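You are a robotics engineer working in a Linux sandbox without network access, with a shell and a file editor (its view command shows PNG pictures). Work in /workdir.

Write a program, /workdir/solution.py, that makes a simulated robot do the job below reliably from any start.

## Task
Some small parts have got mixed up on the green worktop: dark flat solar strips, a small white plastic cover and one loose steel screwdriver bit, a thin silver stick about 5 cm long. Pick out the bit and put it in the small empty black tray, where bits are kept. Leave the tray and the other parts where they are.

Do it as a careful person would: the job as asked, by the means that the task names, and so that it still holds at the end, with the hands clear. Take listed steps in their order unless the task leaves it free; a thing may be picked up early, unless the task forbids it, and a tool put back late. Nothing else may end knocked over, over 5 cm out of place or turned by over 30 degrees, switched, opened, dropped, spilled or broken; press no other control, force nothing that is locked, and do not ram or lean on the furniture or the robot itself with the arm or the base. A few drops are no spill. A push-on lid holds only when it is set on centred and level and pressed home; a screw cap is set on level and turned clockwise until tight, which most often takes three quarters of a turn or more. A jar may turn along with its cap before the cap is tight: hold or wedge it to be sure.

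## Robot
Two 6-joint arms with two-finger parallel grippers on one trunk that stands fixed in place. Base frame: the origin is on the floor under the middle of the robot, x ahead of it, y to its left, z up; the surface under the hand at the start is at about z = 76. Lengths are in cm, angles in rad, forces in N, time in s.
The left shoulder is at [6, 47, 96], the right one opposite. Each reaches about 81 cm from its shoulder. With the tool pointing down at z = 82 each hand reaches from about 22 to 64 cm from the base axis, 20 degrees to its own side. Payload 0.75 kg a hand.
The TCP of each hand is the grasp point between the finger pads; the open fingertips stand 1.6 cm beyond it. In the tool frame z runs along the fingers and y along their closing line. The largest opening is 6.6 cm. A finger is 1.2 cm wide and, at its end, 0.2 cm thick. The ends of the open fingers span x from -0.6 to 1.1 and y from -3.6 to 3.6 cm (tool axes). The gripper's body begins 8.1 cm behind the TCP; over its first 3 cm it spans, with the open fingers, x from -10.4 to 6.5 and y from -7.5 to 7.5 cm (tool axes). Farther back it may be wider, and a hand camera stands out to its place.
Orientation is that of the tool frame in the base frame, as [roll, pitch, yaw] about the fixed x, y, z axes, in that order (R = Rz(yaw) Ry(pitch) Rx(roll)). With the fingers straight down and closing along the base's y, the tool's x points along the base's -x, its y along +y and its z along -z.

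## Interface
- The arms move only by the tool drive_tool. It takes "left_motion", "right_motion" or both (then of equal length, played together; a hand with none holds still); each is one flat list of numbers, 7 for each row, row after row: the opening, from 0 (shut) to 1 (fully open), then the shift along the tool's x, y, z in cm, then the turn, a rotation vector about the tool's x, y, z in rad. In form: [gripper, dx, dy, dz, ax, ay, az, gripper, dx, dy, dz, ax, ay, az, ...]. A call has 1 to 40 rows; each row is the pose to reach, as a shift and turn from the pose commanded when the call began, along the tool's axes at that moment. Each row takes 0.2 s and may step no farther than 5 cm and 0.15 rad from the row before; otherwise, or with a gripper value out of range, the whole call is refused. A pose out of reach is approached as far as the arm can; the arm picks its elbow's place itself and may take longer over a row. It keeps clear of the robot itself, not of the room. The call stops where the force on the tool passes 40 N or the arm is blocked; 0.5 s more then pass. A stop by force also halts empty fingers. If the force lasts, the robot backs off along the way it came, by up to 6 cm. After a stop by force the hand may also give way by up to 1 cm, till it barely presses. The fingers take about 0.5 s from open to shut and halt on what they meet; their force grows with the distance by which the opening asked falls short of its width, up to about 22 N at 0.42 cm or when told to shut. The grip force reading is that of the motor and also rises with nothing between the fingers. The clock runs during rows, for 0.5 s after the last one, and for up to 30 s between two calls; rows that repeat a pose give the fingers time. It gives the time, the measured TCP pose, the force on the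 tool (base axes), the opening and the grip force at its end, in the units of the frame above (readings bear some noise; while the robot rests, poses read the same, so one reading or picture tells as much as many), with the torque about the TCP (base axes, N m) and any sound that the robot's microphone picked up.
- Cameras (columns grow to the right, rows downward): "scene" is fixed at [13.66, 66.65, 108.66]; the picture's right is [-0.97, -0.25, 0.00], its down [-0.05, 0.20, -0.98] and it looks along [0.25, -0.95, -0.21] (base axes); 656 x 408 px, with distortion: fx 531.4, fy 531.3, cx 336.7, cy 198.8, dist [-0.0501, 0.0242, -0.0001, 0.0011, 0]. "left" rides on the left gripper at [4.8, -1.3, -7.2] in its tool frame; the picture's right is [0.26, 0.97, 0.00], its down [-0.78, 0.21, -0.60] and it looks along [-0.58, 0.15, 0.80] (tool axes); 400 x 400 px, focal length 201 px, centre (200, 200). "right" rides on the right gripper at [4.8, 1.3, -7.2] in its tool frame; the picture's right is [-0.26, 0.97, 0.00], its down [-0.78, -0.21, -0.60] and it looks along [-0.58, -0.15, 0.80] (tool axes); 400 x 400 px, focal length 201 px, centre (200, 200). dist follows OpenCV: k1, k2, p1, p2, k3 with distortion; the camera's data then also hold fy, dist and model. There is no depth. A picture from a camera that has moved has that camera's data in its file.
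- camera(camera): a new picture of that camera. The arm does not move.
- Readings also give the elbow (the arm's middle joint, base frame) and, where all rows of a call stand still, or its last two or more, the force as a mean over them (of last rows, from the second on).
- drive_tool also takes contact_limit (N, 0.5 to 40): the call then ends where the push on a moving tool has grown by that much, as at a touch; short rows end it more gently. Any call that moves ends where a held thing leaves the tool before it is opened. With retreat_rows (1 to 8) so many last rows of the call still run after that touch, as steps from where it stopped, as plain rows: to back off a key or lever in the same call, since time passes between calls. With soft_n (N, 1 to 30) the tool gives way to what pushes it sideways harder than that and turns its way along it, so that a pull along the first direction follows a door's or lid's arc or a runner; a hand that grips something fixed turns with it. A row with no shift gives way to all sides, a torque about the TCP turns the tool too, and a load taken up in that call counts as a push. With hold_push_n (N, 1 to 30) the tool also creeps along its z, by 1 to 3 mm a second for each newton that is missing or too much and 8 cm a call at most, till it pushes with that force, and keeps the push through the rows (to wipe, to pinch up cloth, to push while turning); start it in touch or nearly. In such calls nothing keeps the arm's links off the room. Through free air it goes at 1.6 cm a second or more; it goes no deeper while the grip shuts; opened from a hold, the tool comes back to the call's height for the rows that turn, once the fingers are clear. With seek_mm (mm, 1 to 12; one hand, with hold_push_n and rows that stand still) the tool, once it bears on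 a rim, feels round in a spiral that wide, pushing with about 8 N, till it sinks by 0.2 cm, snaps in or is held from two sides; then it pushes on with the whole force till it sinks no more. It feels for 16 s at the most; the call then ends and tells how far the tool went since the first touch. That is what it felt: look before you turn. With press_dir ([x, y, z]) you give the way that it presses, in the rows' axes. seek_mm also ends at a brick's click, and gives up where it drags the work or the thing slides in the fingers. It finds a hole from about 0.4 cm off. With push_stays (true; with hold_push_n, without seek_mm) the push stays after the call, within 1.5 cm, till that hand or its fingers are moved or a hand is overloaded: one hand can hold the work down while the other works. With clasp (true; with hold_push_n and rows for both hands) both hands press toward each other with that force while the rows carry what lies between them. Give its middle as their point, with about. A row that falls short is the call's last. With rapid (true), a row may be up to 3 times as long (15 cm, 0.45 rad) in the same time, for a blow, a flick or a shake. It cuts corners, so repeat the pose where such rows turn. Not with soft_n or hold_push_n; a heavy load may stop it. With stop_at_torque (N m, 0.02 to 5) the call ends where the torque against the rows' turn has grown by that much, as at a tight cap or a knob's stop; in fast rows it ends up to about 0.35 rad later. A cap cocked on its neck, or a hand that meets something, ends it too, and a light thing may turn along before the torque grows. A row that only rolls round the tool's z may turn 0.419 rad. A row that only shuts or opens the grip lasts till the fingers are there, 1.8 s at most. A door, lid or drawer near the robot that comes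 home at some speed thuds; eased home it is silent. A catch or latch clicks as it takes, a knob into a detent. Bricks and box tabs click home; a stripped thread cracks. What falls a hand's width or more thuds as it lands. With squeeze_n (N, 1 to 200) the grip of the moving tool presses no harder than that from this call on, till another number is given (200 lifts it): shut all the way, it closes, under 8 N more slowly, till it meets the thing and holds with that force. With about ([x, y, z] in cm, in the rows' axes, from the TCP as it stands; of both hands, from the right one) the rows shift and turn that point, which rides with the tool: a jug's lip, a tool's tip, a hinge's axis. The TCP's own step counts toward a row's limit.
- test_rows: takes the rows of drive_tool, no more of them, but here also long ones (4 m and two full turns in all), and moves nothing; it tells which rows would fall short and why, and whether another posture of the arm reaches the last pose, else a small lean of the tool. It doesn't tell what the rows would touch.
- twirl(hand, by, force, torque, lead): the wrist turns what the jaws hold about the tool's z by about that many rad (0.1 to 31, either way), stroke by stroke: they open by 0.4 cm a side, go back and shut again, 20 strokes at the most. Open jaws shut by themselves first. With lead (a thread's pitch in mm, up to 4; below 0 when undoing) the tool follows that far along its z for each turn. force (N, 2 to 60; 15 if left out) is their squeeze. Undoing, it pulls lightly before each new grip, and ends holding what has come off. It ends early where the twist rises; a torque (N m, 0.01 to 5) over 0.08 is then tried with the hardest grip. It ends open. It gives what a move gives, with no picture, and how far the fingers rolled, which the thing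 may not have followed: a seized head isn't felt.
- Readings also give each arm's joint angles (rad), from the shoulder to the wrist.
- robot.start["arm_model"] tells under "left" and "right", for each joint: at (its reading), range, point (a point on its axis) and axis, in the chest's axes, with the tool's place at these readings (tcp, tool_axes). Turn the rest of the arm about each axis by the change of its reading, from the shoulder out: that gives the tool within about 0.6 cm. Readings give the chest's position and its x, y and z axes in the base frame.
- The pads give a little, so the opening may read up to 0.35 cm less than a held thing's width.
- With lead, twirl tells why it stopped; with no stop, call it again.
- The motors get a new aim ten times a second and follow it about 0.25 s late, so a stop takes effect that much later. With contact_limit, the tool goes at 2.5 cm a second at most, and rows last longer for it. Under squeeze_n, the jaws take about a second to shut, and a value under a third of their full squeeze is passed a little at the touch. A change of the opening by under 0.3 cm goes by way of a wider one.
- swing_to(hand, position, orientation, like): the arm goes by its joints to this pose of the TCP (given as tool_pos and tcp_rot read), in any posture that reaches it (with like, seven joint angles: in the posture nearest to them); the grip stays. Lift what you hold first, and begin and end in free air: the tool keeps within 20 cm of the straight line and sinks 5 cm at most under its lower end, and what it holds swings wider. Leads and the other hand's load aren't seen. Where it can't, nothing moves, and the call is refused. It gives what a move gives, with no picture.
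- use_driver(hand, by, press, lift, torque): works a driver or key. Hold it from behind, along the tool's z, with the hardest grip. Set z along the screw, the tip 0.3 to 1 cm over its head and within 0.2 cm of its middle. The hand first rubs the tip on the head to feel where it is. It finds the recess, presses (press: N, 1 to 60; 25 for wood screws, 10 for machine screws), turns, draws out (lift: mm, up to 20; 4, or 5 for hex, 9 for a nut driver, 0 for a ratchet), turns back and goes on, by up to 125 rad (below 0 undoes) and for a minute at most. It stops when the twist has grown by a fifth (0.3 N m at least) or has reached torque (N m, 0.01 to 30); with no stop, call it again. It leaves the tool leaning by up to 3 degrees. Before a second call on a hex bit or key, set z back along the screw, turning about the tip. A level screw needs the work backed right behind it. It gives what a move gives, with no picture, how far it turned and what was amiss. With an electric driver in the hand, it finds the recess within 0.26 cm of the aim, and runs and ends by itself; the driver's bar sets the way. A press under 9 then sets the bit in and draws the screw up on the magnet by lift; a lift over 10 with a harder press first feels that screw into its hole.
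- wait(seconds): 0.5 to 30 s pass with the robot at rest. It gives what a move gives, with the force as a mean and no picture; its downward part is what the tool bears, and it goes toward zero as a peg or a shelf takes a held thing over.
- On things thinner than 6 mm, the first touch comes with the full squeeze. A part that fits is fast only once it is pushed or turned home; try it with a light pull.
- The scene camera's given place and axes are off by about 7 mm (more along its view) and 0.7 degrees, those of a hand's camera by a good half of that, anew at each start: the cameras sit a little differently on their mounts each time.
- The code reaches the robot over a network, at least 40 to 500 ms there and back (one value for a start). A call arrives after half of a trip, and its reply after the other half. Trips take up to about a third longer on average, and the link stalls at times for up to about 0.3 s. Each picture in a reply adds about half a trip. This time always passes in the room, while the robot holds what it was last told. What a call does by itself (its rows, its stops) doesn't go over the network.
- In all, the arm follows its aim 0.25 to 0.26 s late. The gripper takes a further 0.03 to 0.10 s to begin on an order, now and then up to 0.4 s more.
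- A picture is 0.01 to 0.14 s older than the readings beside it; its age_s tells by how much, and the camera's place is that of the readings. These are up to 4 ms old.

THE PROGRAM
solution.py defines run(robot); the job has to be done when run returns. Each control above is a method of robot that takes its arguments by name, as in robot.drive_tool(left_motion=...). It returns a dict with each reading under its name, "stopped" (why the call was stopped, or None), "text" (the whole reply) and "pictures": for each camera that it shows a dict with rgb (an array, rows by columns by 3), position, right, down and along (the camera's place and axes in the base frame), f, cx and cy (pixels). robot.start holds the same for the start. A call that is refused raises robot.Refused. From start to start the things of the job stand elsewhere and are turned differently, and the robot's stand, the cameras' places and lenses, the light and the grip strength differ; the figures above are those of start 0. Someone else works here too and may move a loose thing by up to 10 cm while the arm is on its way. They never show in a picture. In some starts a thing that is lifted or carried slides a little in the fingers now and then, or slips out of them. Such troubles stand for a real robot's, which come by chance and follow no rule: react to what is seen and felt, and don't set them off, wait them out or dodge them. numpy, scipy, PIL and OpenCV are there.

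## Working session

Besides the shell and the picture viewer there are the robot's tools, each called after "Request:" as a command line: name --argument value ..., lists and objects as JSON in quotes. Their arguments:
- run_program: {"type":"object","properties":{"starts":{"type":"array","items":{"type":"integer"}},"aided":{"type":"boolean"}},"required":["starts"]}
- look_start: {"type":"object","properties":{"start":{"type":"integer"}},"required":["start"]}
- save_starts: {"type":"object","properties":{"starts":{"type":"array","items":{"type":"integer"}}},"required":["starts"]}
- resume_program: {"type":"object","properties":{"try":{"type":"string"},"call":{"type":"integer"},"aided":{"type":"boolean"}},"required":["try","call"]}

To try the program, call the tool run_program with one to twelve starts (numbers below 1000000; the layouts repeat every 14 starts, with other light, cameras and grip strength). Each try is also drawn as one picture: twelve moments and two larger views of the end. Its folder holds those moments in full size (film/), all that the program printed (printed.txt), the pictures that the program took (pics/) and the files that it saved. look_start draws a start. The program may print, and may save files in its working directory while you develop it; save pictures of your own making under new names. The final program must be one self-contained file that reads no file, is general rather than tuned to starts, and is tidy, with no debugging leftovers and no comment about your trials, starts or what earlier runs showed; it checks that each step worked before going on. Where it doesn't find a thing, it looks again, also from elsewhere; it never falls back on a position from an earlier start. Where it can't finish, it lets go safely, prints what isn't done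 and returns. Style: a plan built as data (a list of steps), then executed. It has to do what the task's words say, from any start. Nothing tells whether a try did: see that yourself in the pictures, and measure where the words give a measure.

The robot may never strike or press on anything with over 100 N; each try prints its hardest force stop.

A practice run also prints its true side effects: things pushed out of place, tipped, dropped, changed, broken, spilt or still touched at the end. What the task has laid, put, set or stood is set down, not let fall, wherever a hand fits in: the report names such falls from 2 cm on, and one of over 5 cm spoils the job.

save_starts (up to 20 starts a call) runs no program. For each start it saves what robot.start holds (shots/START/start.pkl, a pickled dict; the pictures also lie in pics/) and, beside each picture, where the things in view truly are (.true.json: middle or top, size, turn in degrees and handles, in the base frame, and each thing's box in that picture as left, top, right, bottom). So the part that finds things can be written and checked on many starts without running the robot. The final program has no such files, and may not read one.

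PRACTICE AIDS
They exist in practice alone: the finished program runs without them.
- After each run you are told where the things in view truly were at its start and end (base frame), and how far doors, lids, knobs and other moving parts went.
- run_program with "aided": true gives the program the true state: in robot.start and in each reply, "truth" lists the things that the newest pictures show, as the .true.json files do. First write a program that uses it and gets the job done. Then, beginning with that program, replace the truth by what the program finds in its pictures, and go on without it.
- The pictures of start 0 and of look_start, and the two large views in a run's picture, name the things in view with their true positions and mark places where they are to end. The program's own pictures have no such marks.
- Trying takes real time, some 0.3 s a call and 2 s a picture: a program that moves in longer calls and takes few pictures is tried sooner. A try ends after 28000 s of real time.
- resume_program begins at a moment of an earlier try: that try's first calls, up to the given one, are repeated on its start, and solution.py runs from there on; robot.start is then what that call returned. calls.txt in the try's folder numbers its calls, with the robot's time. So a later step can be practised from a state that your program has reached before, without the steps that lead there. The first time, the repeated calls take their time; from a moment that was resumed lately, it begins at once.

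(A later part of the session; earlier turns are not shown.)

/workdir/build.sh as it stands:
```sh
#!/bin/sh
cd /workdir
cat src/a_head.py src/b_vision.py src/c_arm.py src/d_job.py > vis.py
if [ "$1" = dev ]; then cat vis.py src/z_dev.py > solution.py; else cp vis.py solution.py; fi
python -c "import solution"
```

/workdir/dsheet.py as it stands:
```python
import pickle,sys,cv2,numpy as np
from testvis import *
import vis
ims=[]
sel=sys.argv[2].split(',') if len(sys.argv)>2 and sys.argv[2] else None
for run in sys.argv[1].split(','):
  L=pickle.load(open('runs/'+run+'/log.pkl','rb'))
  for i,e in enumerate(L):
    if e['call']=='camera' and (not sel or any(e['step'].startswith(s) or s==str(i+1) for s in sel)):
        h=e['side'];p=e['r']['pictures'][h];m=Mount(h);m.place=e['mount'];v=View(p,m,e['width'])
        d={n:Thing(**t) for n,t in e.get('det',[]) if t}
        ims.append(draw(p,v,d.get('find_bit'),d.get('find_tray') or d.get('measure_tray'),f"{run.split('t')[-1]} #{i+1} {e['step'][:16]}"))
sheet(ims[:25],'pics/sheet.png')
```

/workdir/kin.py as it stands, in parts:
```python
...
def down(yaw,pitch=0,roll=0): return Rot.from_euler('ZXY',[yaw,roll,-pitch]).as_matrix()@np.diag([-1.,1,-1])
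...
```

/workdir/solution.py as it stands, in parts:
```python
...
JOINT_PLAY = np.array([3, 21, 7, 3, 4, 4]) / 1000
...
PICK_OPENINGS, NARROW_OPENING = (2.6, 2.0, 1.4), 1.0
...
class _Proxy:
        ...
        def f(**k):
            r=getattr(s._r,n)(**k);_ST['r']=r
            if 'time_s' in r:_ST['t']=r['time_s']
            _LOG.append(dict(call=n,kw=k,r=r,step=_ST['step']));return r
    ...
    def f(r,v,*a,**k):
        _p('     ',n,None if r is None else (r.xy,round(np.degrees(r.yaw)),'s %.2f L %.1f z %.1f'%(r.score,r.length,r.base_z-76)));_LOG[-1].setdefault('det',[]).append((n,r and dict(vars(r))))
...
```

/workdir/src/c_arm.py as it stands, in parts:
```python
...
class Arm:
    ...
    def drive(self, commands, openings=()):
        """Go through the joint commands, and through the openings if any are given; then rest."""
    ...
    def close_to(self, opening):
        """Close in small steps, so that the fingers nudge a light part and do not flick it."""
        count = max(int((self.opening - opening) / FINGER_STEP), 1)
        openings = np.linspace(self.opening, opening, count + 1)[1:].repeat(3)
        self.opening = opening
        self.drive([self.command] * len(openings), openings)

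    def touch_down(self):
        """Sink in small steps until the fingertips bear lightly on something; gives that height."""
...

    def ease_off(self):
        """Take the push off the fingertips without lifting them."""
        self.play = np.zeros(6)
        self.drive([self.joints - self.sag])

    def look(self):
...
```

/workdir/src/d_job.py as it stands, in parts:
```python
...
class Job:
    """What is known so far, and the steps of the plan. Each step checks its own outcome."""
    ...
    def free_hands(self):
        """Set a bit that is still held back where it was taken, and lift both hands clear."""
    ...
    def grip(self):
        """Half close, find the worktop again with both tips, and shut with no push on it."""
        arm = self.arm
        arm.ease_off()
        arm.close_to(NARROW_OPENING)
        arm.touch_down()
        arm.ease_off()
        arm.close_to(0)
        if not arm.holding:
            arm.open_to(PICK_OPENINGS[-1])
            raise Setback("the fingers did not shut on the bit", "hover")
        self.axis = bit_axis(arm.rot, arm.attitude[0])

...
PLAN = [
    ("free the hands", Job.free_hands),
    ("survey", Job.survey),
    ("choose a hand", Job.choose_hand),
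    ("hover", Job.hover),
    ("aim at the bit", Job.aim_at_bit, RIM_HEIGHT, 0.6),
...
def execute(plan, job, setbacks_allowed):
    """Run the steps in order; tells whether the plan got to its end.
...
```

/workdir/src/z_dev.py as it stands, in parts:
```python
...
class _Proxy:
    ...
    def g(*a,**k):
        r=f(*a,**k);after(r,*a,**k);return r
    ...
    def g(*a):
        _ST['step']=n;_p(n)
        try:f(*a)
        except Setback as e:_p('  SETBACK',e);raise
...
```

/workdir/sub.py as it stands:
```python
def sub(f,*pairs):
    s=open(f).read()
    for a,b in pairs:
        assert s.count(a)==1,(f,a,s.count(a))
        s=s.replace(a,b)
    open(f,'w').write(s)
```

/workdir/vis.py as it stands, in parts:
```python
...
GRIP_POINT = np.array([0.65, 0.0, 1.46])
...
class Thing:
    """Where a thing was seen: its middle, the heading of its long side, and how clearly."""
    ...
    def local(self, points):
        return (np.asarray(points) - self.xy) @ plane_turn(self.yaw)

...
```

```bash
cd /workdir && sed -n '/^hover/,/^carry/p' runs/012_start14/dev.txt | grep -v 'measure_tray\|find_tray' | cut -c1-130; echo; sed -n '/^carry/,$p' runs/012_start16/dev.txt | grep -v 'measure_tray None' | cut -c1-130 | uniq; python dsheet.py 012_start14,012_start16 "hover,straddle,lift,carry,enter,check"
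```

```text
hover
   move left # 6 t 18.2 [37.82  3.36 85.17] err [-0.29  0.02 -0.63] att [0.02 0.01 0.15] e [ 0.    0.01 -0.  ] lag [ 5. 11. 24. -2
      find_bit (array([38.75,  2.77]), 1, 's 1.00 L 5.1 z 0.0')
      free (2.6, 0.0)
aim at the bit
   move left # 8 t 21.4 [38.75  2.77 79.17] err [0.17 0.04 0.07] att [ 0.03 -0.    0.15] e [ 0. -0. -0.] lag [ 2. 13. 17.  7.  4. 
      find_bit (array([38.72,  2.59]), 1, 's 1.00 L 5.1 z 0.0')
straddle the bit
   move left # 10 t 23.4 [38.72  2.59 77.07] err [-0.24  0.12 -0.05] att [0.02 0.01 0.15] e [-0.    0.01  0.  ] lag [-0. 11.  9.  
      find_bit (array([38.72,  2.57]), 1, 's 1.00 L 5.2 z 0.0')
touch the worktop
      row h 0.59 [38.48  2.73] Fz 4.69 w 2.6
      row h 0.26 [38.48  2.77] Fz 4.7 w 2.6
      row h -0.01 [38.49  2.71] Fz 4.82 w 2.6
      row h -0.05 [38.5   2.71] Fz 8.01 w 2.63
grip
      row h 0.03 [38.54  2.59] Fz -0.07 w 2.6
      row h 0.10 [38.67  2.49] Fz -0.42 w 1.01
      row h -0.06 [38.76  2.32] Fz 7.48 w 1.04
      row h -0.07 [38.77  2.32] Fz 10.86 w 1.04
      row h -0.03 [38.97  2.17] Fz 1.44 w 1.01
      row h 0.36 [39.17  2.15] Fz -0.25 w 0.0
      row h 0.34 [39.18  2.12] Fz 1.43 w 1.4
  SETBACK the fingers did not shut on the bit
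hover
   move left # 23 t 46.3 [39.18  2.12 85.17] err [ 0.19 -0.1  -0.09] att [ 0.01 -0.02  0.16] e None lag [ 0. 59. 15. -2. -2.  7.] 
      row h 8.97 [37.81  2.37] Fz -4.11 w 6.61
   move left # 24 t 47.5 [37.77  2.57 85.17] err [ 0.04 -0.2  -0.03] att [0.02 0.   0.15] e [-0.  0. -0.] lag [ -2.  69. -16.   7.
      find_bit (array([38.68,  2.55]), -2, 's 1.00 L 4.9 z 0.0')
      free (2.6, 0.0)
aim at the bit
   move left # 26 t 50.7 [38.68  2.55 79.17] err [0.02 0.24 0.11] att [-0.05  0.    0.16] e [-0.    0.    0.01] lag [ 3. 17.  1. -
      find_bit (array([38.68,  2.38]), -2, 's 0.95 L 5.0 z 0.0')
straddle the bit
   move left # 28 t 52.6 [38.68  2.38 77.07] err [0.05 0.02 0.04] att [-0.04 -0.01  0.15] e [ 0.01 -0.01  0.  ] lag [-3. 13. 21. -
      find_bit (array([38.65,  2.31]), -3, 's 0.89 L 5.1 z 0.0')
touch the worktop
      row h 0.80 [38.8   2.24] Fz 4.66 w 2.6
      row h 0.54 [38.72  2.19] Fz 3.97 w 2.6
      row h 0.24 [38.67  2.24] Fz 5.59 w 2.6
      row h 0.02 [38.66  2.21] Fz 5.06 w 2.6
      row h -0.03 [38.66  2.2 ] Fz 12.38 w 2.66
      row h -0.02 [38.66  2.2 ] Fz 12.75 w 2.66
grip
      row h -0.00 [38.52  2.18] Fz -0.01 w 2.6
      row h 0.10 [38.57  2.02] Fz -0.61 w 1.01
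      row h -0.04 [38.53  2.05] Fz 6.04 w 1.01
      row h -0.04 [38.54  2.01] Fz 10.64 w 1.06
      row h 0.21 [38.52  1.9 ] Fz -0.31 w 1.01
      row h 0.27 [38.57  1.76] Fz -0.27 w 0.0
      row h 0.27 [38.57  1.75] Fz -0.28 w 1.4
  SETBACK the fingers did not shut on the bit
hover
   move left # 43 t 77.7 [38.57  1.75 85.17] err [-0.07 -0.12 -0.08] att [-0.05 -0.01  0.15] e None lag [-1. 65.  4.  1.  6.  2.] 
      row h 8.98 [37.71  2.44] Fz -2.77 w 6.61
   move left # 44 t 79.0 [37.73  2.42 85.17] err [-0.01  0.02 -0.02] att [-0.04 -0.01  0.15] e [ 0.   -0.01  0.  ] lag [-4. 59.  3
      find_bit (array([38.58,  2.09]), -2, 's 1.00 L 5.1 z 0.0')
      free (2.6, 0.0)
aim at the bit
   move left # 46 t 82.2 [38.58  2.09 79.17] err [ 0.12 -0.04  0.22] att [-0.03 -0.    0.15] e [-0. -0.  0.] lag [ 0. 14. 15.  7. 
      find_bit (array([38.61,  1.91]), -2, 's 0.99 L 5.1 z 0.0')
straddle the bit
   move left # 48 t 84.1 [38.61  1.91 77.07] err [0.08 0.05 0.08] att [-0.03 -0.    0.15] e [ 0. -0.  0.] lag [-6. 12. 14.  8.  2.
      find_bit (array([38.63,  1.86]), -2, 's 0.99 L 5.2 z 0.0')
touch the worktop
      row h 0.72 [38.69  1.85] Fz 5.36 w 2.6
      row h 0.44 [38.65  1.92] Fz 5.06 w 2.6
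      row h -0.04 [38.51  2.13] Fz 4.01 w 2.6
      row h -0.04 [38.52  2.12] Fz 6.61 w 2.6
      row h -0.05 [38.52  2.1 ] Fz 11.67 w 2.66
grip
      row h -0.05 [38.5   2.13] Fz 2.23 w 2.6
      row h -0.06 [38.43  2.11] Fz -0.16 w 0.98
      row h -0.06 [38.44  2.08] Fz 11.07 w 1.04
      row h -0.07 [38.41  2.12] Fz 0.38 w 0.98
      row h 0.00 [38.35  2.11] Fz -0.16 w 0.22
lift
   move left # 60 t 103.1 [38.35  2.11 79.67] err [-0.16  0.07 -0.33] att [-0.04  0.01  0.16] e None lag [-3. 58. 18.  4. -8. -2.]
      offset 0.3199999999999985
carry

carry
   move right # 24 t 57.1 [47.04 -7.79 79.67] err [-0.   -0.09  0.14] att [ 1.6  -0.05  0.16] e [-0. -0.  0.] lag [  1.  10.  28. 
      offset -0.280000000000002
      find_tray None
      measure_tray (array([46.03,  1.16]), -80, 's 0.83 L 7.5 z -0.4')
      measure_tray (array([46.08,  1.06]), -79, 's 0.83 L 7.5 z -0.5')
      measure_tray (array([46.06,  1.12]), -80, 's 0.82 L 7.5 z -0.4')
      find_tray (array([46.03,  1.16]), -80, 's 0.83 L 7.5 z -0.4')
  SETBACK the tray has been moved
carry
   move right # 27 t 62.0 [47.1   1.25 79.67] err [-0.14  0.12 -0.08] att [ 1.89 -0.4   0.15] e [ 0.    0.   -0.01] lag [-1. 15. 1
      offset -0.240000000000002
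      measure_tray (array([47.65, -0.04]), -72, 's 0.72 L 7.5 z 0.0')
      measure_tray (array([47.67, -0.03]), -72, 's 0.72 L 7.5 z -0.0')
      measure_tray (array([47.65, -0.05]), -72, 's 0.72 L 7.5 z 0.0')
      find_tray (array([47.67, -0.03]), -72, 's 0.72 L 7.5 z -0.0')
aim at the tray
   move right # 29 t 64.8 [48.58  0.51 79.17] err [0.2  0.11 0.04] att [ 1.94 -0.41  0.17] e [-0.01 -0.01  0.01] lag [ 3. 18. 14. 
      offset -0.32000000000000206
      measure_tray (array([47.67, -0.01]), -72, 's 0.58 L 7.5 z -0.1')
enter the tray
   move right # 31 t 67.2 [48.59  0.62 77.47] err [ 0.   -0.03  0.22] att [ 1.96 -0.41  0.15] e [ 0.01 -0.01 -0.  ] lag [-1. 10. 1
      offset -0.280000000000002
      measure_tray (array([47.57,  0.1 ]), -72, 's 0.44 L 7.5 z -0.2')
set down
      row h 1.11 [48.54  0.53] Fz 4.79 w 0.25
      row h 0.78 [48.46  0.45] Fz 4.78 w 0.25
      row h 0.54 [48.48  0.47] Fz 5.35 w 0.25
      row h 0.48 [48.51  0.52] Fz 7.14 w 0.25
      row h 0.44 [48.54  0.55] Fz 7.73 w 0.25
      row h 0.42 [48.45  0.5 ] Fz 0.52 w 0.25
      row h 0.65 [48.54  0.57] Fz 0.59 w 1.04
   move right # 40 t 83.0 [48.54  0.57 85.17] err [-0.15 -0.13 -0.52] att [ 1.96 -0.38  0.15] e None lag [ 1. 62. 18. -7. -5.  7.]
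check
      row h 9.19 [48.   -0.59] Fz -3.0 w 1.04
   move right # 41 t 84.5 [47.94 -0.79 85.17] err [0.07 0.2  0.19] att [ 1.96 -0.38  0.15] e [ 0. -0.  0.] lag [  5.  66. -10.  -7
      measure_tray (array([47.38, -0.3 ]), -71, 's 0.96 L 7.5 z -0.4')
      measure_tray (array([47.4 , -0.33]), -72, 's 0.96 L 7.5 z -0.3')
      measure_tray (array([47.37, -0.33]), -72, 's 0.96 L 7.5 z -0.3')
      find_tray (array([47.38, -0.3 ]), -71, 's 0.96 L 7.5 z -0.4')
      find_bit (array([48.84,  0.32]), -69, 's 0.86 L 4.8 z 0.0')
withdraw
      row h 23.35 [33.99 29.07] Fz 3.73 w 6.59
   move left # 43 t 86.9 [ 34.    29.   100.17] err [-0.01  0.07 -0.65] att [-1.3  -0.02  0.24] e [-0.   -0.02 -0.01] lag [ 6.  4.
   move right # 44 t 92.3 [ 34.   -29.   100.17] err [-0.29 -0.13  0.6 ] att [ 1.29 -0.02  0.26] e [-0.01 -0.02  0.01] lag [ 7. 39
```

View /workdir/pics/sheet.png

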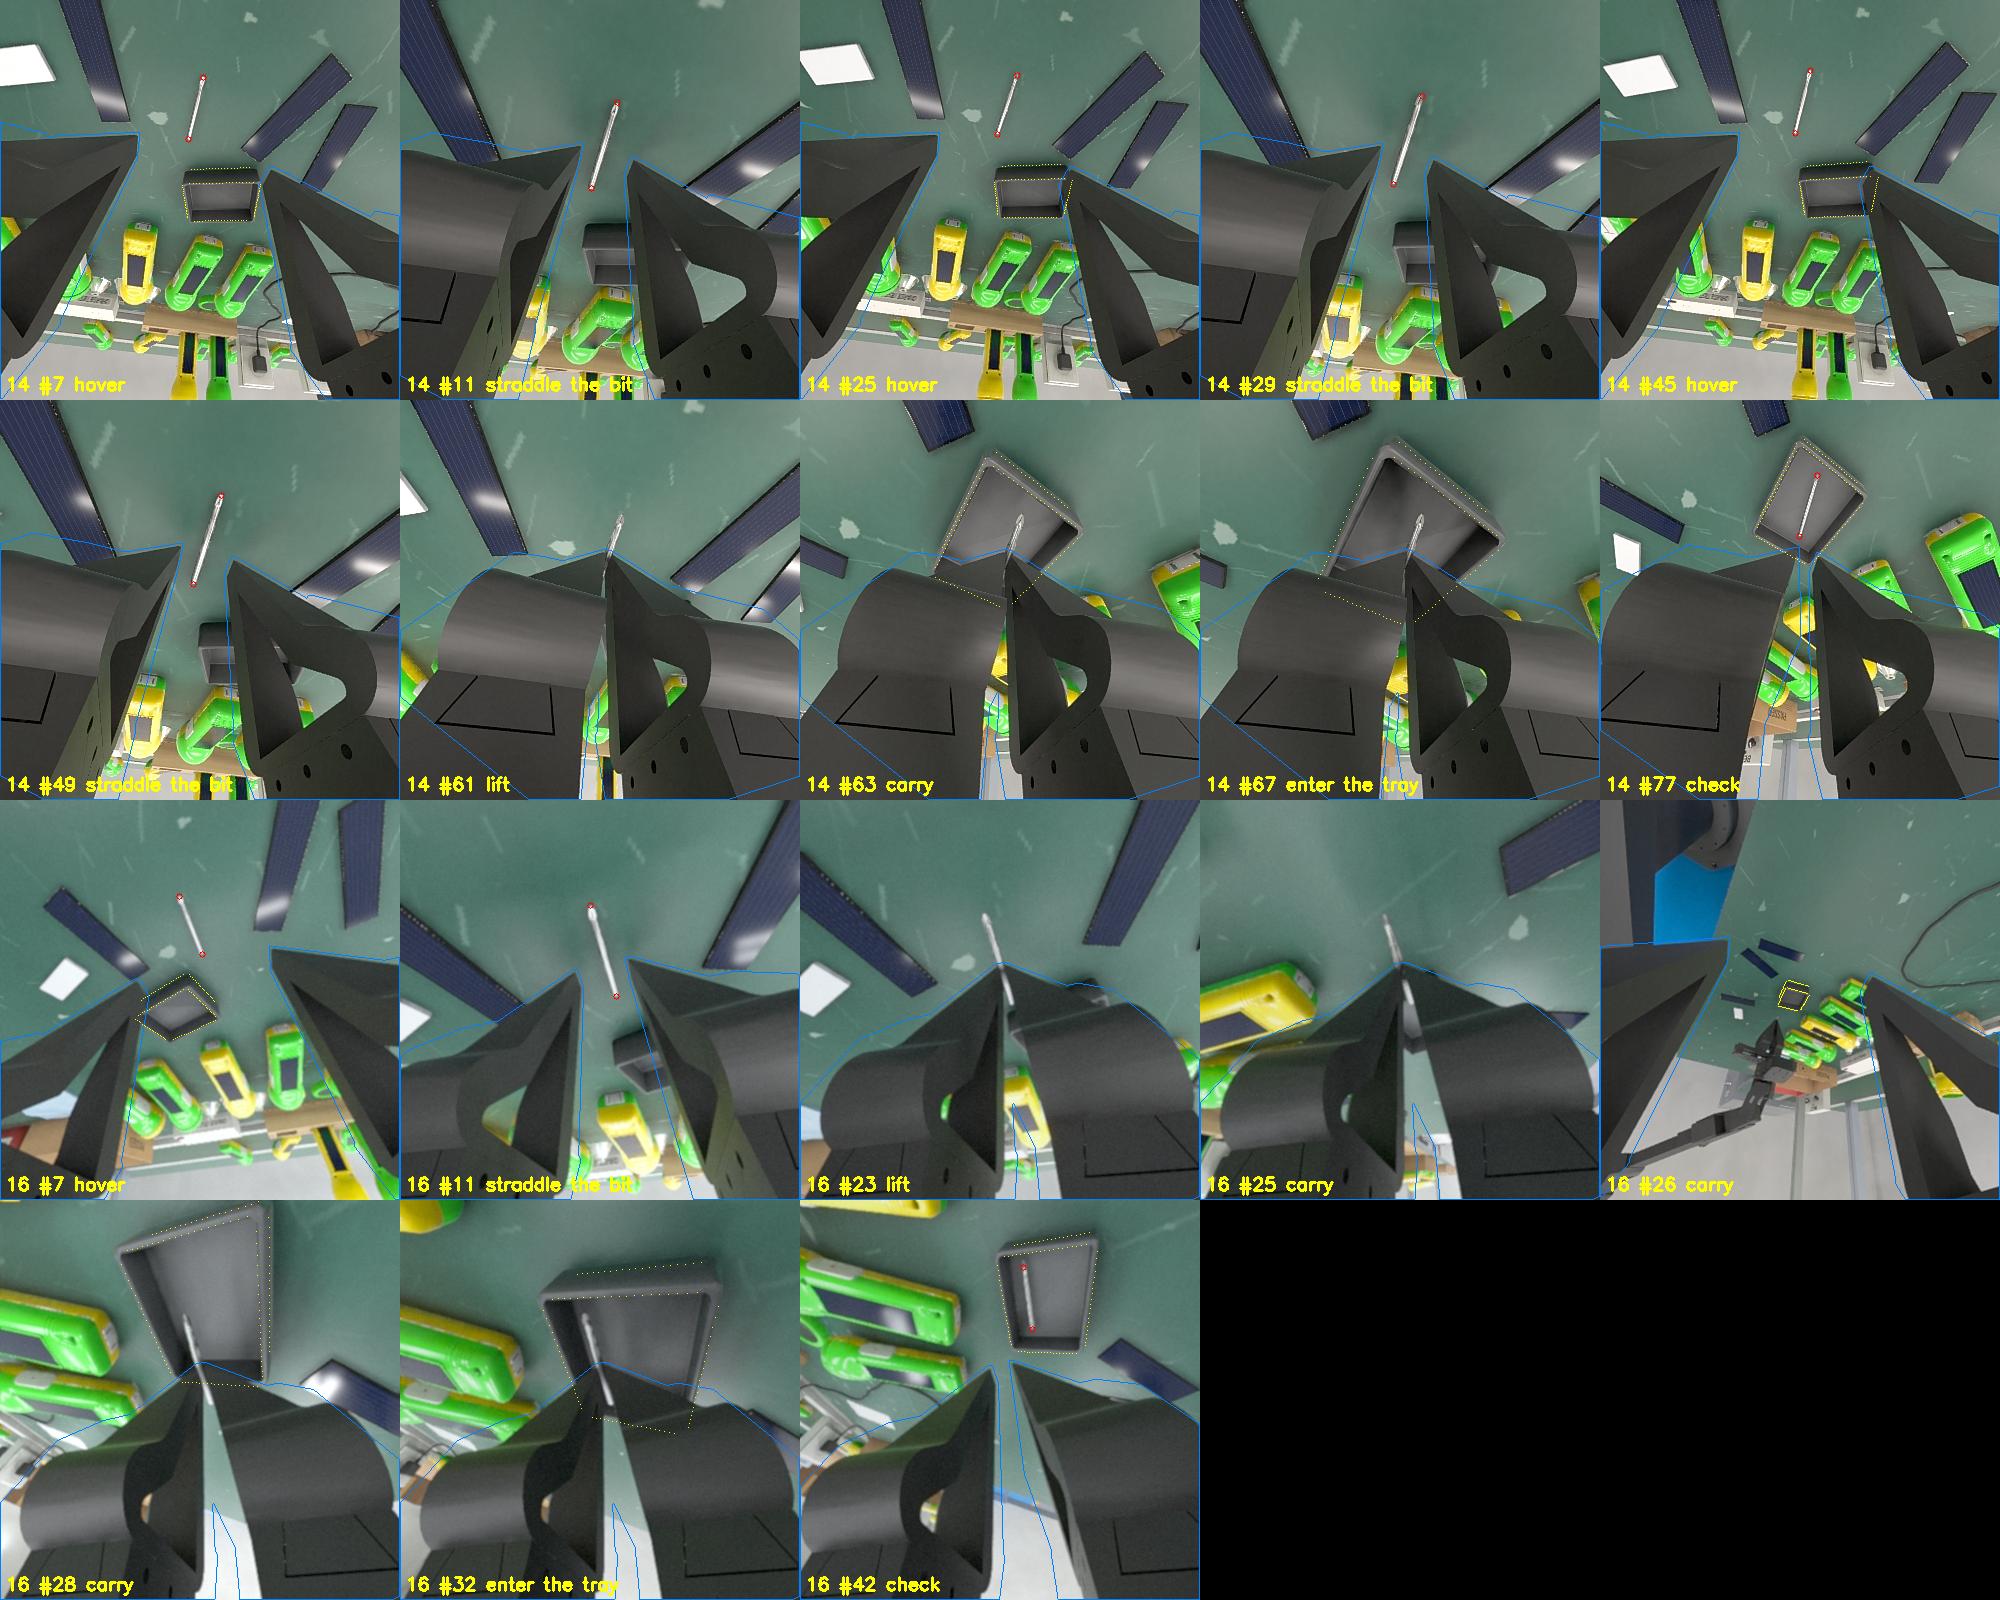

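```bash
cd /workdir && python - <<'E'
from sub import sub
sub('src/c_arm.py',
('''    def ease_off(self):
        """Take the push off the fingertips without lifting them."""
        self.play = np.zeros(6)
        self.drive([self.joints - self.sag])
''','''    def ease_off(self, lean=0.0):
        """Take the push off the fingertips; a share `lean` of the joints' play keeps them down."""
        self.play = lean * self.play
        self.drive([self.joints - self.sag + JOINT_PLAY * self.play])
'''))
sub('src/d_job.py',
('''        arm.ease_off()
        arm.close_to(NARROW_OPENING)
        arm.touch_down()
        arm.ease_off()
''','''        arm.ease_off(lean=0.8)
        arm.close_to(NARROW_OPENING)
        arm.touch_down()
        arm.ease_off(lean=0.9)
'''),
('find the worktop again with both tips, and shut with no push on it','find the worktop again with both tips, and shut while they barely touch it'))
E
./build.sh dev
cat > src/y_griptest.py <<'E'


# ======== grip practice
_cycle=[s for s in PLAN if s[0] in("hover","aim at the bit","straddle the bit","touch the worktop","grip","lift")]
def _run(robot):
    job=Job(robot);execute(PLAN[:3],job,3);ok=0
    for k in range(5):
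        try:
            for n,f,*a in _cycle:f(job,*a)
            ok+=1
        except Setback as e:print(k,n,e)
        job.free_hands()
    print('grips',ok,'of 5')
E
cat src/y_griptest.py >> solution.py
```

```text
(no output)
```

Request:
run_program --starts '[14,1,4,16]'

```text
start 14: the program ran to its end; ended at 256 s after 165 calls; force stops 0; side effects: none; picture: runs/013_start14/film.png
truly, at the start (base frame, cm): spare bit middle [38.5, 2.0, 76.2], turned -90.0 degrees; bit box middle [46.3, 6.8, 77.1], turned 109.0 degrees; plug cover middle [39.0, -11.5, 76.2], turned -70.0 degrees; solar panel middle [37.0, -5.5, 76.1], turned 15.0 degrees; yellow-ringed torch plug slider middle [57.2, -20.3, 78.9], slid to 0.0 (shut 0.0, open 1.6); green-ringed torch middle [63.5, -11.5, 78.3], turned -92.0 degrees; solar panel middle [37.0, 9.5, 76.1], turned -20.0 degrees; yellow-ringed torch middle [63.5, -20.0, 78.3], turned 93.0 degrees; unscrewed torch middle [63.0, -1.0, 78.3], turned -89.0 degrees; yellow-ringed torch switch middle [65.7, -19.9, 80.4], slid to -0.0 (shut 0.0, open 0.5); solar panel middle [39.0, 15.0, 76.1], turned 10.0 degrees; unscrewed torch middle [63.0, 7.5, 78.3], turned -94.0 degrees; lens ring middle [71.5, -11.7, 79.1], turned -92.0 degrees; lens ring middle [71.5, -19.6, 79.1], turned 93.0 degrees; wiping cloth middle [60.8, -36.5, 76.1], its own corners [[53.7, -29.9, 76.1], [54.6, -42.5, 76.3], [67.0, -42.8, 76.4], [66.3, -30.2, 76.2]], 100% lying open; unscrewed torch middle [63.0, 16.0, 78.3], turned -86.0 degrees
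truly, at the end (base frame, cm): spare bit middle [38.0, 1.4, 76.2], turned -103.0 degrees; bit box middle [46.3, 6.8, 77.1], turned 109.0 degrees; solar panel middle [37.0, -5.5, 76.1], turned 15.0 degrees; solar panel middle [37.0, 9.5, 76.1], turned -20.0 degrees; plug cover middle [39.0, -11.5, 76.2], turned -70.0 degrees; solar panel middle [39.0, 15.0, 76.1], turned 10.0 degrees; unscrewed torch middle [63.0, -1.0, 78.3], turned -89.0 degrees; unscrewed torch middle [63.0, 7.5, 78.3], turned -94.0 degrees; green-ringed torch middle [63.5, -11.5, 78.3], turned -92.0 degrees; unscrewed torch middle [63.0, 16.0, 78.3], turned -86.0 degrees; yellow-ringed torch plug slider middle [57.2, -20.3, 78.9], slid to 0.0 (shut 0.0, open 1.6); yellow-ringed torch middle [63.5, -20.0, 78.3], turned 93.0 degrees; yellow-ringed torch switch middle [65.7, -19.9, 80.4], slid to -0.0 (shut 0.0, open 0.5); lens ring middle [71.5, -11.7, 79.1], turned -92.0 degrees; wiping cloth middle [60.8, -36.5, 76.1], its own corners [[53.7, -29.9, 76.1], [54.6, -42.5, 76.3], [67.0, -42.8, 76.4], [66.3, -30.2, 76.2]], 100% lying open; lens ring middle [71.5, -19.6, 79.1], turned 93.0 degrees
truly, parts that move: yellow-ringed torch plug slider slides from 0 (shut) to 16 (open) mm: 0 at the start, 0 to 0 on the way, 0 at the end; yellow-ringed torch switch slides from 0 (shut) to 5 (open) mm: -0 at the start, -0 to -0 on the way, -0 at the end
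0 grip the fingers did not shut on the bit
grips 4 of 5

start 1: the program ran to its end; ended at 260 s after 168 calls; force stops 0; side effects: none; picture: runs/013_start1/film.png
truly, at the start (base frame, cm): spare bit middle [33.5, 2.0, 76.2], turned -90.0 degrees; bit box middle [41.7, 0.9, 77.1], turned -8.0 degrees; plug cover middle [34.0, -11.5, 76.2], turned -70.0 degrees; yellow-ringed torch plug slider middle [52.2, -20.3, 78.9], slid to 0.0 (shut 0.0, open 1.6); solar panel middle [34.0, 15.0, 76.1], turned 10.0 degrees; solar panel middle [32.0, 9.5, 76.1], turned -20.0 degrees; solar panel middle [32.0, -5.5, 76.1], turned 15.0 degrees; green-ringed torch middle [58.5, -11.5, 78.3], turned -92.0 degrees; yellow-ringed torch middle [58.5, -20.0, 78.3], turned 93.0 degrees; yellow-ringed torch switch middle [60.7, -19.9, 80.4], slid to -0.0 (shut 0.0, open 0.5); unscrewed torch middle [58.0, -1.0, 78.3], turned -89.0 degrees; unscrewed torch middle [58.0, 16.0, 78.3], turned -86.0 degrees; unscrewed torch middle [58.0, 7.5, 78.3], turned -94.0 degrees; lens ring middle [66.5, -19.6, 79.1], turned 93.0 degrees; lens ring middle [66.5, -11.7, 79.1], turned -92.0 degrees; wiping cloth middle [55.8, -36.5, 76.1], its own corners [[48.8, -29.9, 76.1], [49.6, -42.5, 76.3], [62.0, -42.8, 76.4], [61.4, -30.2, 76.2]], 100% lying open
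truly, at the end (base frame, cm): spare bit middle [32.7, 0.4, 76.2], turned 94.0 degrees; bit box middle [41.7, 0.9, 77.1], turned -8.0 degrees; solar panel middle [32.0, -5.5, 76.1], turned 15.0 degrees; solar panel middle [32.0, 9.5, 76.1], turned -20.0 degrees; plug cover middle [34.0, -11.5, 76.2], turned -70.0 degrees; solar panel middle [34.0, 15.0, 76.1], turned 10.0 degrees; unscrewed torch middle [58.0, -1.0, 78.3], turned -89.0 degrees; unscrewed torch middle [58.0, 7.5, 78.3], turned -94.0 degrees; green-ringed torch middle [58.5, -11.5, 78.3], turned -92.0 degrees; yellow-ringed torch plug slider middle [52.2, -20.3, 78.9], slid to 0.0 (shut 0.0, open 1.6); unscrewed torch middle [58.0, 16.0, 78.3], turned -86.0 degrees; yellow-ringed torch middle [58.5, -20.0, 78.3], turned 93.0 degrees; yellow-ringed torch switch middle [60.7, -19.9, 80.4], slid to -0.0 (shut 0.0, open 0.5); wiping cloth middle [55.8, -36.5, 76.1], its own corners [[48.8, -29.9, 76.1], [49.6, -42.5, 76.3], [62.0, -42.8, 76.4], [61.4, -30.2, 76.2]], 100% lying open; lens ring middle [66.5, -11.7, 79.1], turned -92.0 degrees; lens ring middle [66.5, -19.6, 79.1], turned 93.0 degrees
truly, parts that move: yellow-ringed torch plug slider slides from 0 (shut) to 16 (open) mm: 0 at the start, 0 to 0 on the way, 0 at the end; yellow-ringed torch switch slides from 0 (shut) to 5 (open) mm: -0 at the start, -0 to -0 on the way, -0 at the end
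1 grip the fingers did not shut on the bit
grips 4 of 5

start 4: the program ran to its end; ended at 294 s after 179 calls; force stops 0; side effects: none; picture: runs/013_start4/film.png
truly, at the start (base frame, cm): spare bit middle [38.5, -3.0, 76.2], turned -90.0 degrees; bit box middle [48.0, -1.2, 77.1], turned -175.0 degrees; plug cover middle [39.0, -16.5, 76.2], turned -70.0 degrees; solar panel middle [37.0, -10.5, 76.1], turned 15.0 degrees; yellow-ringed torch plug slider middle [57.2, -25.3, 78.9], slid to 0.0 (shut 0.0, open 1.6); solar panel middle [39.0, 10.0, 76.1], turned 10.0 degrees; solar panel middle [37.0, 4.5, 76.1], turned -20.0 degrees; yellow-ringed torch middle [63.5, -25.0, 78.3], turned 93.0 degrees; green-ringed torch middle [63.5, -16.5, 78.3], turned -92.0 degrees; yellow-ringed torch switch middle [65.7, -24.9, 80.4], slid to -0.0 (shut 0.0, open 0.5); unscrewed torch middle [63.0, -6.0, 78.3], turned -89.0 degrees; wiping cloth middle [60.7, -41.5, 76.1], its own corners [[53.7, -34.9, 76.1], [54.6, -47.5, 76.3], [67.0, -47.8, 76.4], [66.3, -35.2, 76.2]], 100% lying open; fitted reflector middle [70.1, -24.7, 78.8], turned 93.0 degrees; fitted reflector middle [70.1, -16.7, 78.8], turned -92.0 degrees; unscrewed torch middle [63.0, 11.0, 78.3], turned -86.0 degrees; lens ring middle [71.5, -24.6, 79.1], turned 93.0 degrees
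truly, at the end (base frame, cm): spare bit middle [37.8, -4.4, 76.2], turned -93.0 degrees; bit box middle [48.0, -1.2, 77.1], turned -175.0 degrees; solar panel middle [37.0, -10.5, 76.1], turned 15.0 degrees; solar panel middle [37.0, 4.5, 76.1], turned -20.0 degrees; plug cover middle [39.0, -16.5, 76.2], turned -70.0 degrees; solar panel middle [39.0, 10.0, 76.1], turned 10.0 degrees; unscrewed torch middle [63.0, -6.0, 78.3], turned -89.0 degrees; unscrewed torch middle [63.0, 2.5, 78.3], turned -94.0 degrees; green-ringed torch middle [63.5, -16.5, 78.3], turned -92.0 degrees; yellow-ringed torch plug slider middle [57.2, -25.3, 78.9], slid to 0.0 (shut 0.0, open 1.6); unscrewed torch middle [63.0, 11.0, 78.3], turned -86.0 degrees; yellow-ringed torch middle [63.5, -25.0, 78.3], turned 93.0 degrees; yellow-ringed torch switch middle [65.7, -24.9, 80.4], slid to -0.0 (shut 0.0, open 0.5); fitted reflector middle [70.1, -16.7, 78.8], turned -92.0 degrees; lens ring middle [71.5, -16.7, 79.1], turned -92.0 degrees; fitted reflector middle [70.1, -24.7, 78.8], turned 93.0 degrees
truly, parts that move: yellow-ringed torch plug slider slides from 0 (shut) to 16 (open) mm: 0 at the start, 0 to 0 on the way, 0 at the end; yellow-ringed torch switch slides from 0 (shut) to 5 (open) mm: -0 at the start, -0 to -0 on the way, -0 at the end
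grips 5 of 5

start 16: the program ran to its end; ended at 297 s after 163 calls; force stops 0; side effects: none; picture: runs/013_start16/film.png
truly, at the start (base frame, cm): spare bit middle [38.5, -3.0, 76.2], turned -90.0 degrees; bit box middle [46.5, -7.7, 77.1], turned 105.0 degrees; solar panel middle [37.0, 4.5, 76.1], turned -20.0 degrees; solar panel middle [39.0, 10.0, 76.1], turned 10.0 degrees; solar panel middle [37.0, -10.5, 76.1], turned 15.0 degrees; plug cover middle [39.0, -16.5, 76.2], turned -70.0 degrees; unscrewed torch middle [63.0, 11.0, 78.3], turned -86.0 degrees; unscrewed torch middle [63.0, 2.5, 78.3], turned -94.0 degrees; unscrewed torch middle [63.0, -6.0, 78.3], turned -89.0 degrees; green-ringed torch middle [63.5, -16.5, 78.3], turned -92.0 degrees
truly, at the end (base frame, cm): spare bit middle [38.7, -4.7, 76.2], turned 84.0 degrees; bit box middle [49.9, -11.9, 77.1], turned 104.0 degrees; solar panel middle [37.0, -10.5, 76.1], turned 15.0 degrees; solar panel middle [37.0, 4.5, 76.1], turned -20.0 degrees; plug cover middle [39.0, -16.5, 76.2], turned -70.0 degrees; solar panel middle [39.0, 10.0, 76.1], turned 10.0 degrees; unscrewed torch middle [63.0, -6.0, 78.3], turned -89.0 degrees; unscrewed torch middle [63.0, 2.5, 78.3], turned -94.0 degrees; green-ringed torch middle [63.5, -16.5, 78.3], turned -92.0 degrees; unscrewed torch middle [63.0, 11.0, 78.3], turned -86.0 degrees; yellow-ringed torch middle [63.5, -25.0, 78.3], turned 93.0 degrees; lens ring middle [71.5, -16.7, 79.1], turned -92.0 degrees; reflector middle [76.2, -8.7, 77.3], turned 68.0 degrees; lens ring middle [71.5, -24.6, 79.1], turned 93.0 degrees; reflector middle [77.8, -3.5, 77.3], turned 68.0 degrees; reflector middle [77.8, -13.9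, 77.3], turned 68.0 degrees
truly, parts that move: yellow-ringed torch switch slides from 0 (shut) to 5 (open) mm: -0 at the start, -0 to -0 on the way, -0 at the end; yellow-ringed torch plug slider slides from 0 (shut) to 16 (open) mm: 0 at the start, 0 to 0 on the way, 0 at the end
0 grip the fingers did not shut on the bit
grips 4 of 5
```

```bash
cd /workdir && cat > tgrip.py <<'E'
import pickle,sys,numpy as np
from vis import *
np.set_printoptions(suppress=True,precision=2,linewidth=200)
for run in sys.argv[1:]:
    L=pickle.load(open('runs/'+run+'/log.pkl','rb'));print(run);bit=None;out=''
    for i,e in enumerate(L):
        for k,t in e.get('det',[]):
            if k=='find_bit' and t: 
                if e['step']=='hover' and bit is not None: print('      next seen',bit.local(t['xy']))
                bit=Thing(**t)
        if e['step']=='grip' and e['call']=='drive_tool' and 'side' in e and max(e['kw'][e['side']+'_motion'][::7])<.41 and abs(np.array(e['kw'][e['side']+'_motion']).reshape(-1,7)[:,1:4]).max()<1:
            s=e['side'];r=e['r'];R=Rotation.from_euler('xyz',r[s+'_tcp_rot']).as_matrix();g=np.array(r[s+'_tool_pos'])+R@GRIP_POINT
            F=(r.get(s+'_mean force') or r[s+'_ft_force']);w=r[s+'_grip_width'];m=np.array(e['kw'][s+'_motion']).reshape(-1,7)
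            out+=f"[h{g[2]-76.17:.2f} a{bit.local(g[:2])[1]:.2f} F{F[2]:.0f} w{w:.2f}] "
            if m[-1,0]==0 and len(m)>5: print('  ',i+1,'OK ' if w>.1 else 'BAD',out[-175:]);out=''
E
python tgrip.py 013_start14 013_start1 013_start4 013_start16 | cut -c1-200
```

```text
013_start14
      next seen [-0.9   1.39]
   21 BAD [h-0.05 a0.18 F10 w2.66] [h-0.08 a0.20 F7 w0.95] [h-0.09 a0.16 F13 w1.04] [h-0.09 a0.17 F12 w1.01] [h-0.09 a0.02 F9 w0.00] 
      next seen [-0.17 -1.49]
   39 OK  [h-0.06 a-0.05 F-0 w1.40] [h-0.05 a0.09 F8 w2.58] [h-0.07 a0.27 F7 w1.06] [h-0.08 a0.26 F12 w1.09] [h-0.08 a0.28 F8 w1.06] [h-0.09 a0.22 F5 w0.22] 
      next seen [-0.15  0.57]
   75 OK  [h-0.02 a0.03 F3 w2.55] [h-0.02 a-0.01 F3 w0.92] [h-0.07 a-0.07 F5 w0.90] [h-0.07 a-0.08 F7 w0.92] [h-0.06 a-0.04 F4 w0.92] [h-0.04 a-0.11 F5 w0.22] 
      next seen [-0.02  0.36]
   111 OK  [h-0.06 a-0.01 F8 w2.63] [h-0.09 a0.16 F8 w1.12] [h-0.09 a0.18 F12 w1.09] [h-0.08 a0.19 F9 w1.09] [h-0.08 a0.10 F5 w0.22] 
      next seen [-0.3   0.47]
   145 OK  [h-0.07 a0.26 F5 w2.60] [h-0.09 a0.24 F5 w1.04] [h-0.08 a0.20 F11 w1.09] [h-0.07 a0.18 F7 w1.04] [h-0.07 a0.02 F6 w0.22] 
013_start1
      next seen [-2.21 -0.13]
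   21 OK  [h-0.13 a0.23 F6 w2.62] [h-0.14 a0.28 F4 w0.90] [h-0.14 a0.23 F11 w0.99] [h-0.13 a0.20 F6 w0.90] [h-0.13 a0.20 F7 w0.22] 
      next seen [-0.52  0.18]
   57 BAD [h-0.12 a-0.07 F6 w2.62] [h-0.12 a-0.11 F4 w1.06] [h-0.13 a-0.15 F10 w1.12] [h-0.13 a-0.15 F6 w1.12] [h-0.13 a-0.33 F4 w0.00] 
      next seen [-0.47 -1.89]
   75 OK  [h-0.11 a-0.43 F1 w1.38] [h-0.14 a0.32 F6 w2.59] [h-0.16 a0.61 F7 w1.12] [h-0.16 a0.60 F10 w1.12] [h-0.16 a0.63 F5 w1.06] [h-0.12 a0.77 F5 w0.22] 
      next seen [-0.37  0.07]
   111 OK  [h-0.14 a-0.12 F7 w2.59] [h-0.16 a-0.16 F6 w0.93] [h-0.16 a-0.20 F13 w0.99] [h-0.16 a-0.19 F7 w0.96] [h-0.16 a-0.26 F5 w0.22] 
      next seen [-0.48  0.26]
   148 OK  [h-0.15 a0.16 F6 w2.56] [h-0.14 a0.38 F5 w1.06] [h-0.14 a0.38 F9 w1.02] [h-0.14 a0.39 F5 w1.02] [h-0.15 a0.45 F7 w0.26] 
013_start4
      next seen [0.14 0.44]
   20 OK  [h0.00 a-0.05 F5 w2.64] [h0.02 a0.02 F3 w1.04] [h-0.02 a0.09 F8 w1.13] [h-0.02 a0.08 F5 w1.10] [h-0.02 a0.09 F4 w0.26] 
      next seen [-0.46 -0.45]
   55 OK  [h0.06 a0.04 F4 w2.58] [h0.02 a0.17 F4 w0.96] [h0.02 a0.18 F8 w0.99] [h0.01 a0.18 F5 w0.99] [h0.02 a0.28 F4 w0.23] 
      next seen [ 0.18 -0.67]
   89 OK  [h0.05 a-0.13 F6 w2.64] [h0.01 a-0.30 F6 w1.07] [h0.01 a-0.31 F10 w1.04] [h0.01 a-0.33 F7 w0.99] [h0.02 a-0.21 F6 w0.26] 
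      next seen [-0.07 -0.43]
   125 OK  [h0.07 a0.29 F3 w2.55] [h0.05 a0.23 F3 w0.90] [h0.05 a0.27 F7 w0.96] [h0.05 a0.28 F6 w0.96] [h0.03 a0.36 F3 w0.23] 
      next seen [-0.67 -0.49]
   160 OK  [h0.01 a0.09 F5 w2.64] [h-0.01 a0.03 F6 w1.07] [h-0.01 a-0.04 F11 w1.22] [h-0.01 a-0.07 F8 w1.16] [h-0.01 a-0.06 F5 w0.23] 
013_start16
      next seen [-0.23  0.38]
   20 BAD [h0.03 a-0.21 F5 w2.58] [h0.01 a-0.48 F6 w1.08] [h0.01 a-0.51 F9 w1.03] [h0.01 a-0.52 F5 w1.04] [h0.34 a-0.51 F6 w0.00] 
      next seen [-0.01 -0.79]
   39 OK  [h0.10 a-0.60 F5 w1.41] [h0.03 a0.19 F4 w1.04] [h0.02 a0.23 F10 w1.10] [h0.01 a0.24 F10 w1.10] [h0.02 a0.28 F5 w0.25] 
      next seen [ 0.28 -0.65]
   74 OK  [h0.03 a0.09 F8 w2.66] [h0.03 a0.11 F5 w0.93] [h0.02 a0.14 F9 w1.01] [h0.02 a0.16 F10 w1.04] [h0.03 a0.26 F6 w0.25] 
      next seen [ 0.33 -0.56]
   109 OK  [h0.02 a-0.07 F8 w2.68] [h0.01 a-0.24 F7 w1.14] [h0.01 a-0.22 F14 w1.18] [h0.01 a-0.24 F10 w1.16] [h0.02 a-0.14 F8 w0.27] 
      next seen [ 0.32 -0.47]
   144 OK  [h0.04 a0.12 F8 w2.68] [h0.02 a0.09 F5 w1.04] [h0.01 a0.18 F10 w1.14] [h0.01 a0.18 F8 w1.16] [h0.01 a0.32 F4 w0.25] 
```

```bash
cd /workdir && cp solution.py /tmp/griptest.py && cat > solution.py <<'E'
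def run(robot):
    s=min(('left','right'),key=lambda s:robot.start[s+'_tool_pos'][2])
    def t():
        r=robot.camera(camera=s);return [(t['centre'],t['yaw']) for t in r['truth'] if t['name']=='spare bit']
    print(s,robot.start[s+'_tcp_rot'],t())
    for w in (.68,.34,0):
        r=robot.drive_tool(**{s+'_motion':[w/6.6,0,0,0,0,0,0]*3})
        print(w,r[s+'_grip_width'],r[s+'_grip_force'],r[s+'_tool_pos'],r.get(s+'_mean force'),t())
E
grep -n "" runs/013_start14/calls.txt | sed -n 19,23p
```

```text
19:19 38.4 s drive_tool
20:20 39.6 s drive_tool
21:21 42.7 s drive_tool
22:22 45.5 s drive_tool
23:23 48.8 s drive_tool
```

Request:
resume_program --try "013_start14" --call 20 --aided true

```text
start 14: the program ran to its end; ended at 44 s after 7 calls; force stops 0; side effects: spare bit is still touched; picture: runs/014_start14/film.png
truly, at the start (base frame, cm): spare bit middle [38.5, 2.0, 76.2], turned -90.0 degrees; bit box middle [46.3, 6.8, 77.1], turned 109.0 degrees; plug cover middle [39.0, -11.5, 76.2], turned -70.0 degrees; solar panel middle [37.0, -5.5, 76.1], turned 15.0 degrees; yellow-ringed torch plug slider middle [57.2, -20.3, 78.9], slid to 0.0 (shut 0.0, open 1.6); green-ringed torch middle [63.5, -11.5, 78.3], turned -92.0 degrees; solar panel middle [37.0, 9.5, 76.1], turned -20.0 degrees; yellow-ringed torch middle [63.5, -20.0, 78.3], turned 93.0 degrees; unscrewed torch middle [63.0, -1.0, 78.3], turned -89.0 degrees; yellow-ringed torch switch middle [65.7, -19.9, 80.4], slid to -0.0 (shut 0.0, open 0.5); solar panel middle [39.0, 15.0, 76.1], turned 10.0 degrees; unscrewed torch middle [63.0, 7.5, 78.3], turned -94.0 degrees; lens ring middle [71.5, -11.7, 79.1], turned -92.0 degrees; lens ring middle [71.5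, -19.6, 79.1], turned 93.0 degrees; wiping cloth middle [60.8, -36.5, 76.1], its own corners [[53.7, -29.9, 76.1], [54.6, -42.5, 76.3], [67.0, -42.8, 76.4], [66.3, -30.2, 76.2]], 100% lying open; unscrewed torch middle [63.0, 16.0, 78.3], turned -86.0 degrees
truly, at the end (base frame, cm): spare bit middle [38.5, 2.1, 76.2], turned 96.0 degrees; bit box middle [46.3, 6.8, 77.1], turned 109.0 degrees; solar panel middle [37.0, 9.5, 76.1], turned -20.0 degrees; solar panel middle [37.0, -5.5, 76.1], turned 15.0 degrees; solar panel middle [39.0, 15.0, 76.1], turned 10.0 degrees; plug cover middle [39.0, -11.5, 76.2], turned -70.0 degrees; unscrewed torch middle [63.0, -1.0, 78.3], turned -89.0 degrees; unscrewed torch middle [63.0, 7.5, 78.3], turned -94.0 degrees; unscrewed torch middle [63.0, 16.0, 78.3], turned -86.0 degrees; green-ringed torch middle [63.5, -11.5, 78.3], turned -92.0 degrees; yellow-ringed torch plug slider middle [57.2, -20.3, 78.9], slid to 0.0 (shut 0.0, open 1.6); yellow-ringed torch middle [63.5, -20.0, 78.3], turned 93.0 degrees; yellow-ringed torch switch middle [65.7, -19.9, 80.4], slid to -0.0 (shut 0.0, open 0.5); lens ring middle [71.5, -11.7, 79.1], turned -92.0 degrees; wiping cloth middle [60.8, -36.5, 76.1], its own corners [[53.7, -29.9, 76.1], [54.6, -42.5, 76.3], [67.0, -42.8, 76.4], [66.3, -30.2, 76.2]], 100% lying open; lens ring middle [71.5, -19.6, 79.1], turned 93.0 degrees
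truly, parts that move: yellow-ringed torch plug slider slides from 0 (shut) to 16 (open) mm: 0 at the start, 0 to 0 on the way, 0 at the end; yellow-ringed torch switch slides from 0 (shut) to 5 (open) mm: -0 at the start, -0 to -0 on the way, -0 at the end
left [3.139, 0.15, -3.122] [([38.5, 2.2, 76.2], -92.0)]
0.68 0.73 2.8 [39.09, 2.68, 77.65] [1.95, -3.44, 10.18] [([38.5, 2.2, 76.2], -92.0)]
0.34 0.36 0.7 [39.1, 2.61, 77.65] [3.24, -6.39, 9.23] [([38.5, 2.1, 76.2], -91.0)]
0 0.22 33.0 [39.12, 2.62, 77.65] [0.75, -2.12, 7.75] [([38.5, 2.1, 76.2], 96.0)]
```

Request:
resume_program --try "013_start16" --call 19 --aided true

```text
start 16: the program ran to its end; ended at 52 s after 7 calls; force stops 0; side effects: spare bit is still touched; picture: runs/015_start16/film.png
truly, at the start (base frame, cm): spare bit middle [38.5, -3.0, 76.2], turned -90.0 degrees; bit box middle [46.5, -7.7, 77.1], turned 105.0 degrees; solar panel middle [37.0, 4.5, 76.1], turned -20.0 degrees; solar panel middle [39.0, 10.0, 76.1], turned 10.0 degrees; solar panel middle [37.0, -10.5, 76.1], turned 15.0 degrees; plug cover middle [39.0, -16.5, 76.2], turned -70.0 degrees; unscrewed torch middle [63.0, 11.0, 78.3], turned -86.0 degrees; unscrewed torch middle [63.0, 2.5, 78.3], turned -94.0 degrees; unscrewed torch middle [63.0, -6.0, 78.3], turned -89.0 degrees; green-ringed torch middle [63.5, -16.5, 78.3], turned -92.0 degrees
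truly, at the end (base frame, cm): spare bit middle [38.5, -3.7, 76.2], turned 90.0 degrees; bit box middle [49.9, -11.9, 77.1], turned 104.0 degrees; solar panel middle [37.0, -10.5, 76.1], turned 15.0 degrees; solar panel middle [37.0, 4.5, 76.1], turned -20.0 degrees; plug cover middle [39.0, -16.5, 76.2], turned -70.0 degrees; solar panel middle [39.0, 10.0, 76.1], turned 10.0 degrees; unscrewed torch middle [63.0, -6.0, 78.3], turned -89.0 degrees; unscrewed torch middle [63.0, 2.5, 78.3], turned -94.0 degrees; green-ringed torch middle [63.5, -16.5, 78.3], turned -92.0 degrees; unscrewed torch middle [63.0, 11.0, 78.3], turned -86.0 degrees; yellow-ringed torch middle [63.5, -25.0, 78.3], turned 93.0 degrees; reflector middle [77.8, -3.5, 77.3], turned 68.0 degrees; lens ring middle [78.5, 3.0, 76.7], turned -90.0 degrees; reflector middle [77.8, -13.9, 77.3], turned 68.0 degrees; lens ring middle [78.5, 10.5, 76.7], turned -90.0 degrees; wiping cloth middle [60.8, -41.5, 76.1], its own corners [[53.8, -34.9, 76.1], [54.6, -47.5, 76.3], [67.0, -47.8, 76.4], [66.4, -35.2, 76.2]], 100% lying open
right [-3.134, 0.148, -3.098] [([38.5, -3.3, 76.2], -91.0)]
0.68 0.7 0.0 [39.43, -3.61, 77.72] [0.78, 1.71, 4.23] [([38.5, -3.7, 76.2], -91.0)]
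0.34 0.34 0.3 [39.41, -3.75, 77.71] [-0.26, 0.4, 5.02] [([38.5, -3.7, 76.2], 90.0)]
0 0.25 25.0 [39.43, -3.77, 77.71] [2.75, 4.61, 6.3] [([38.5, -3.7, 76.2], 90.0)]
```

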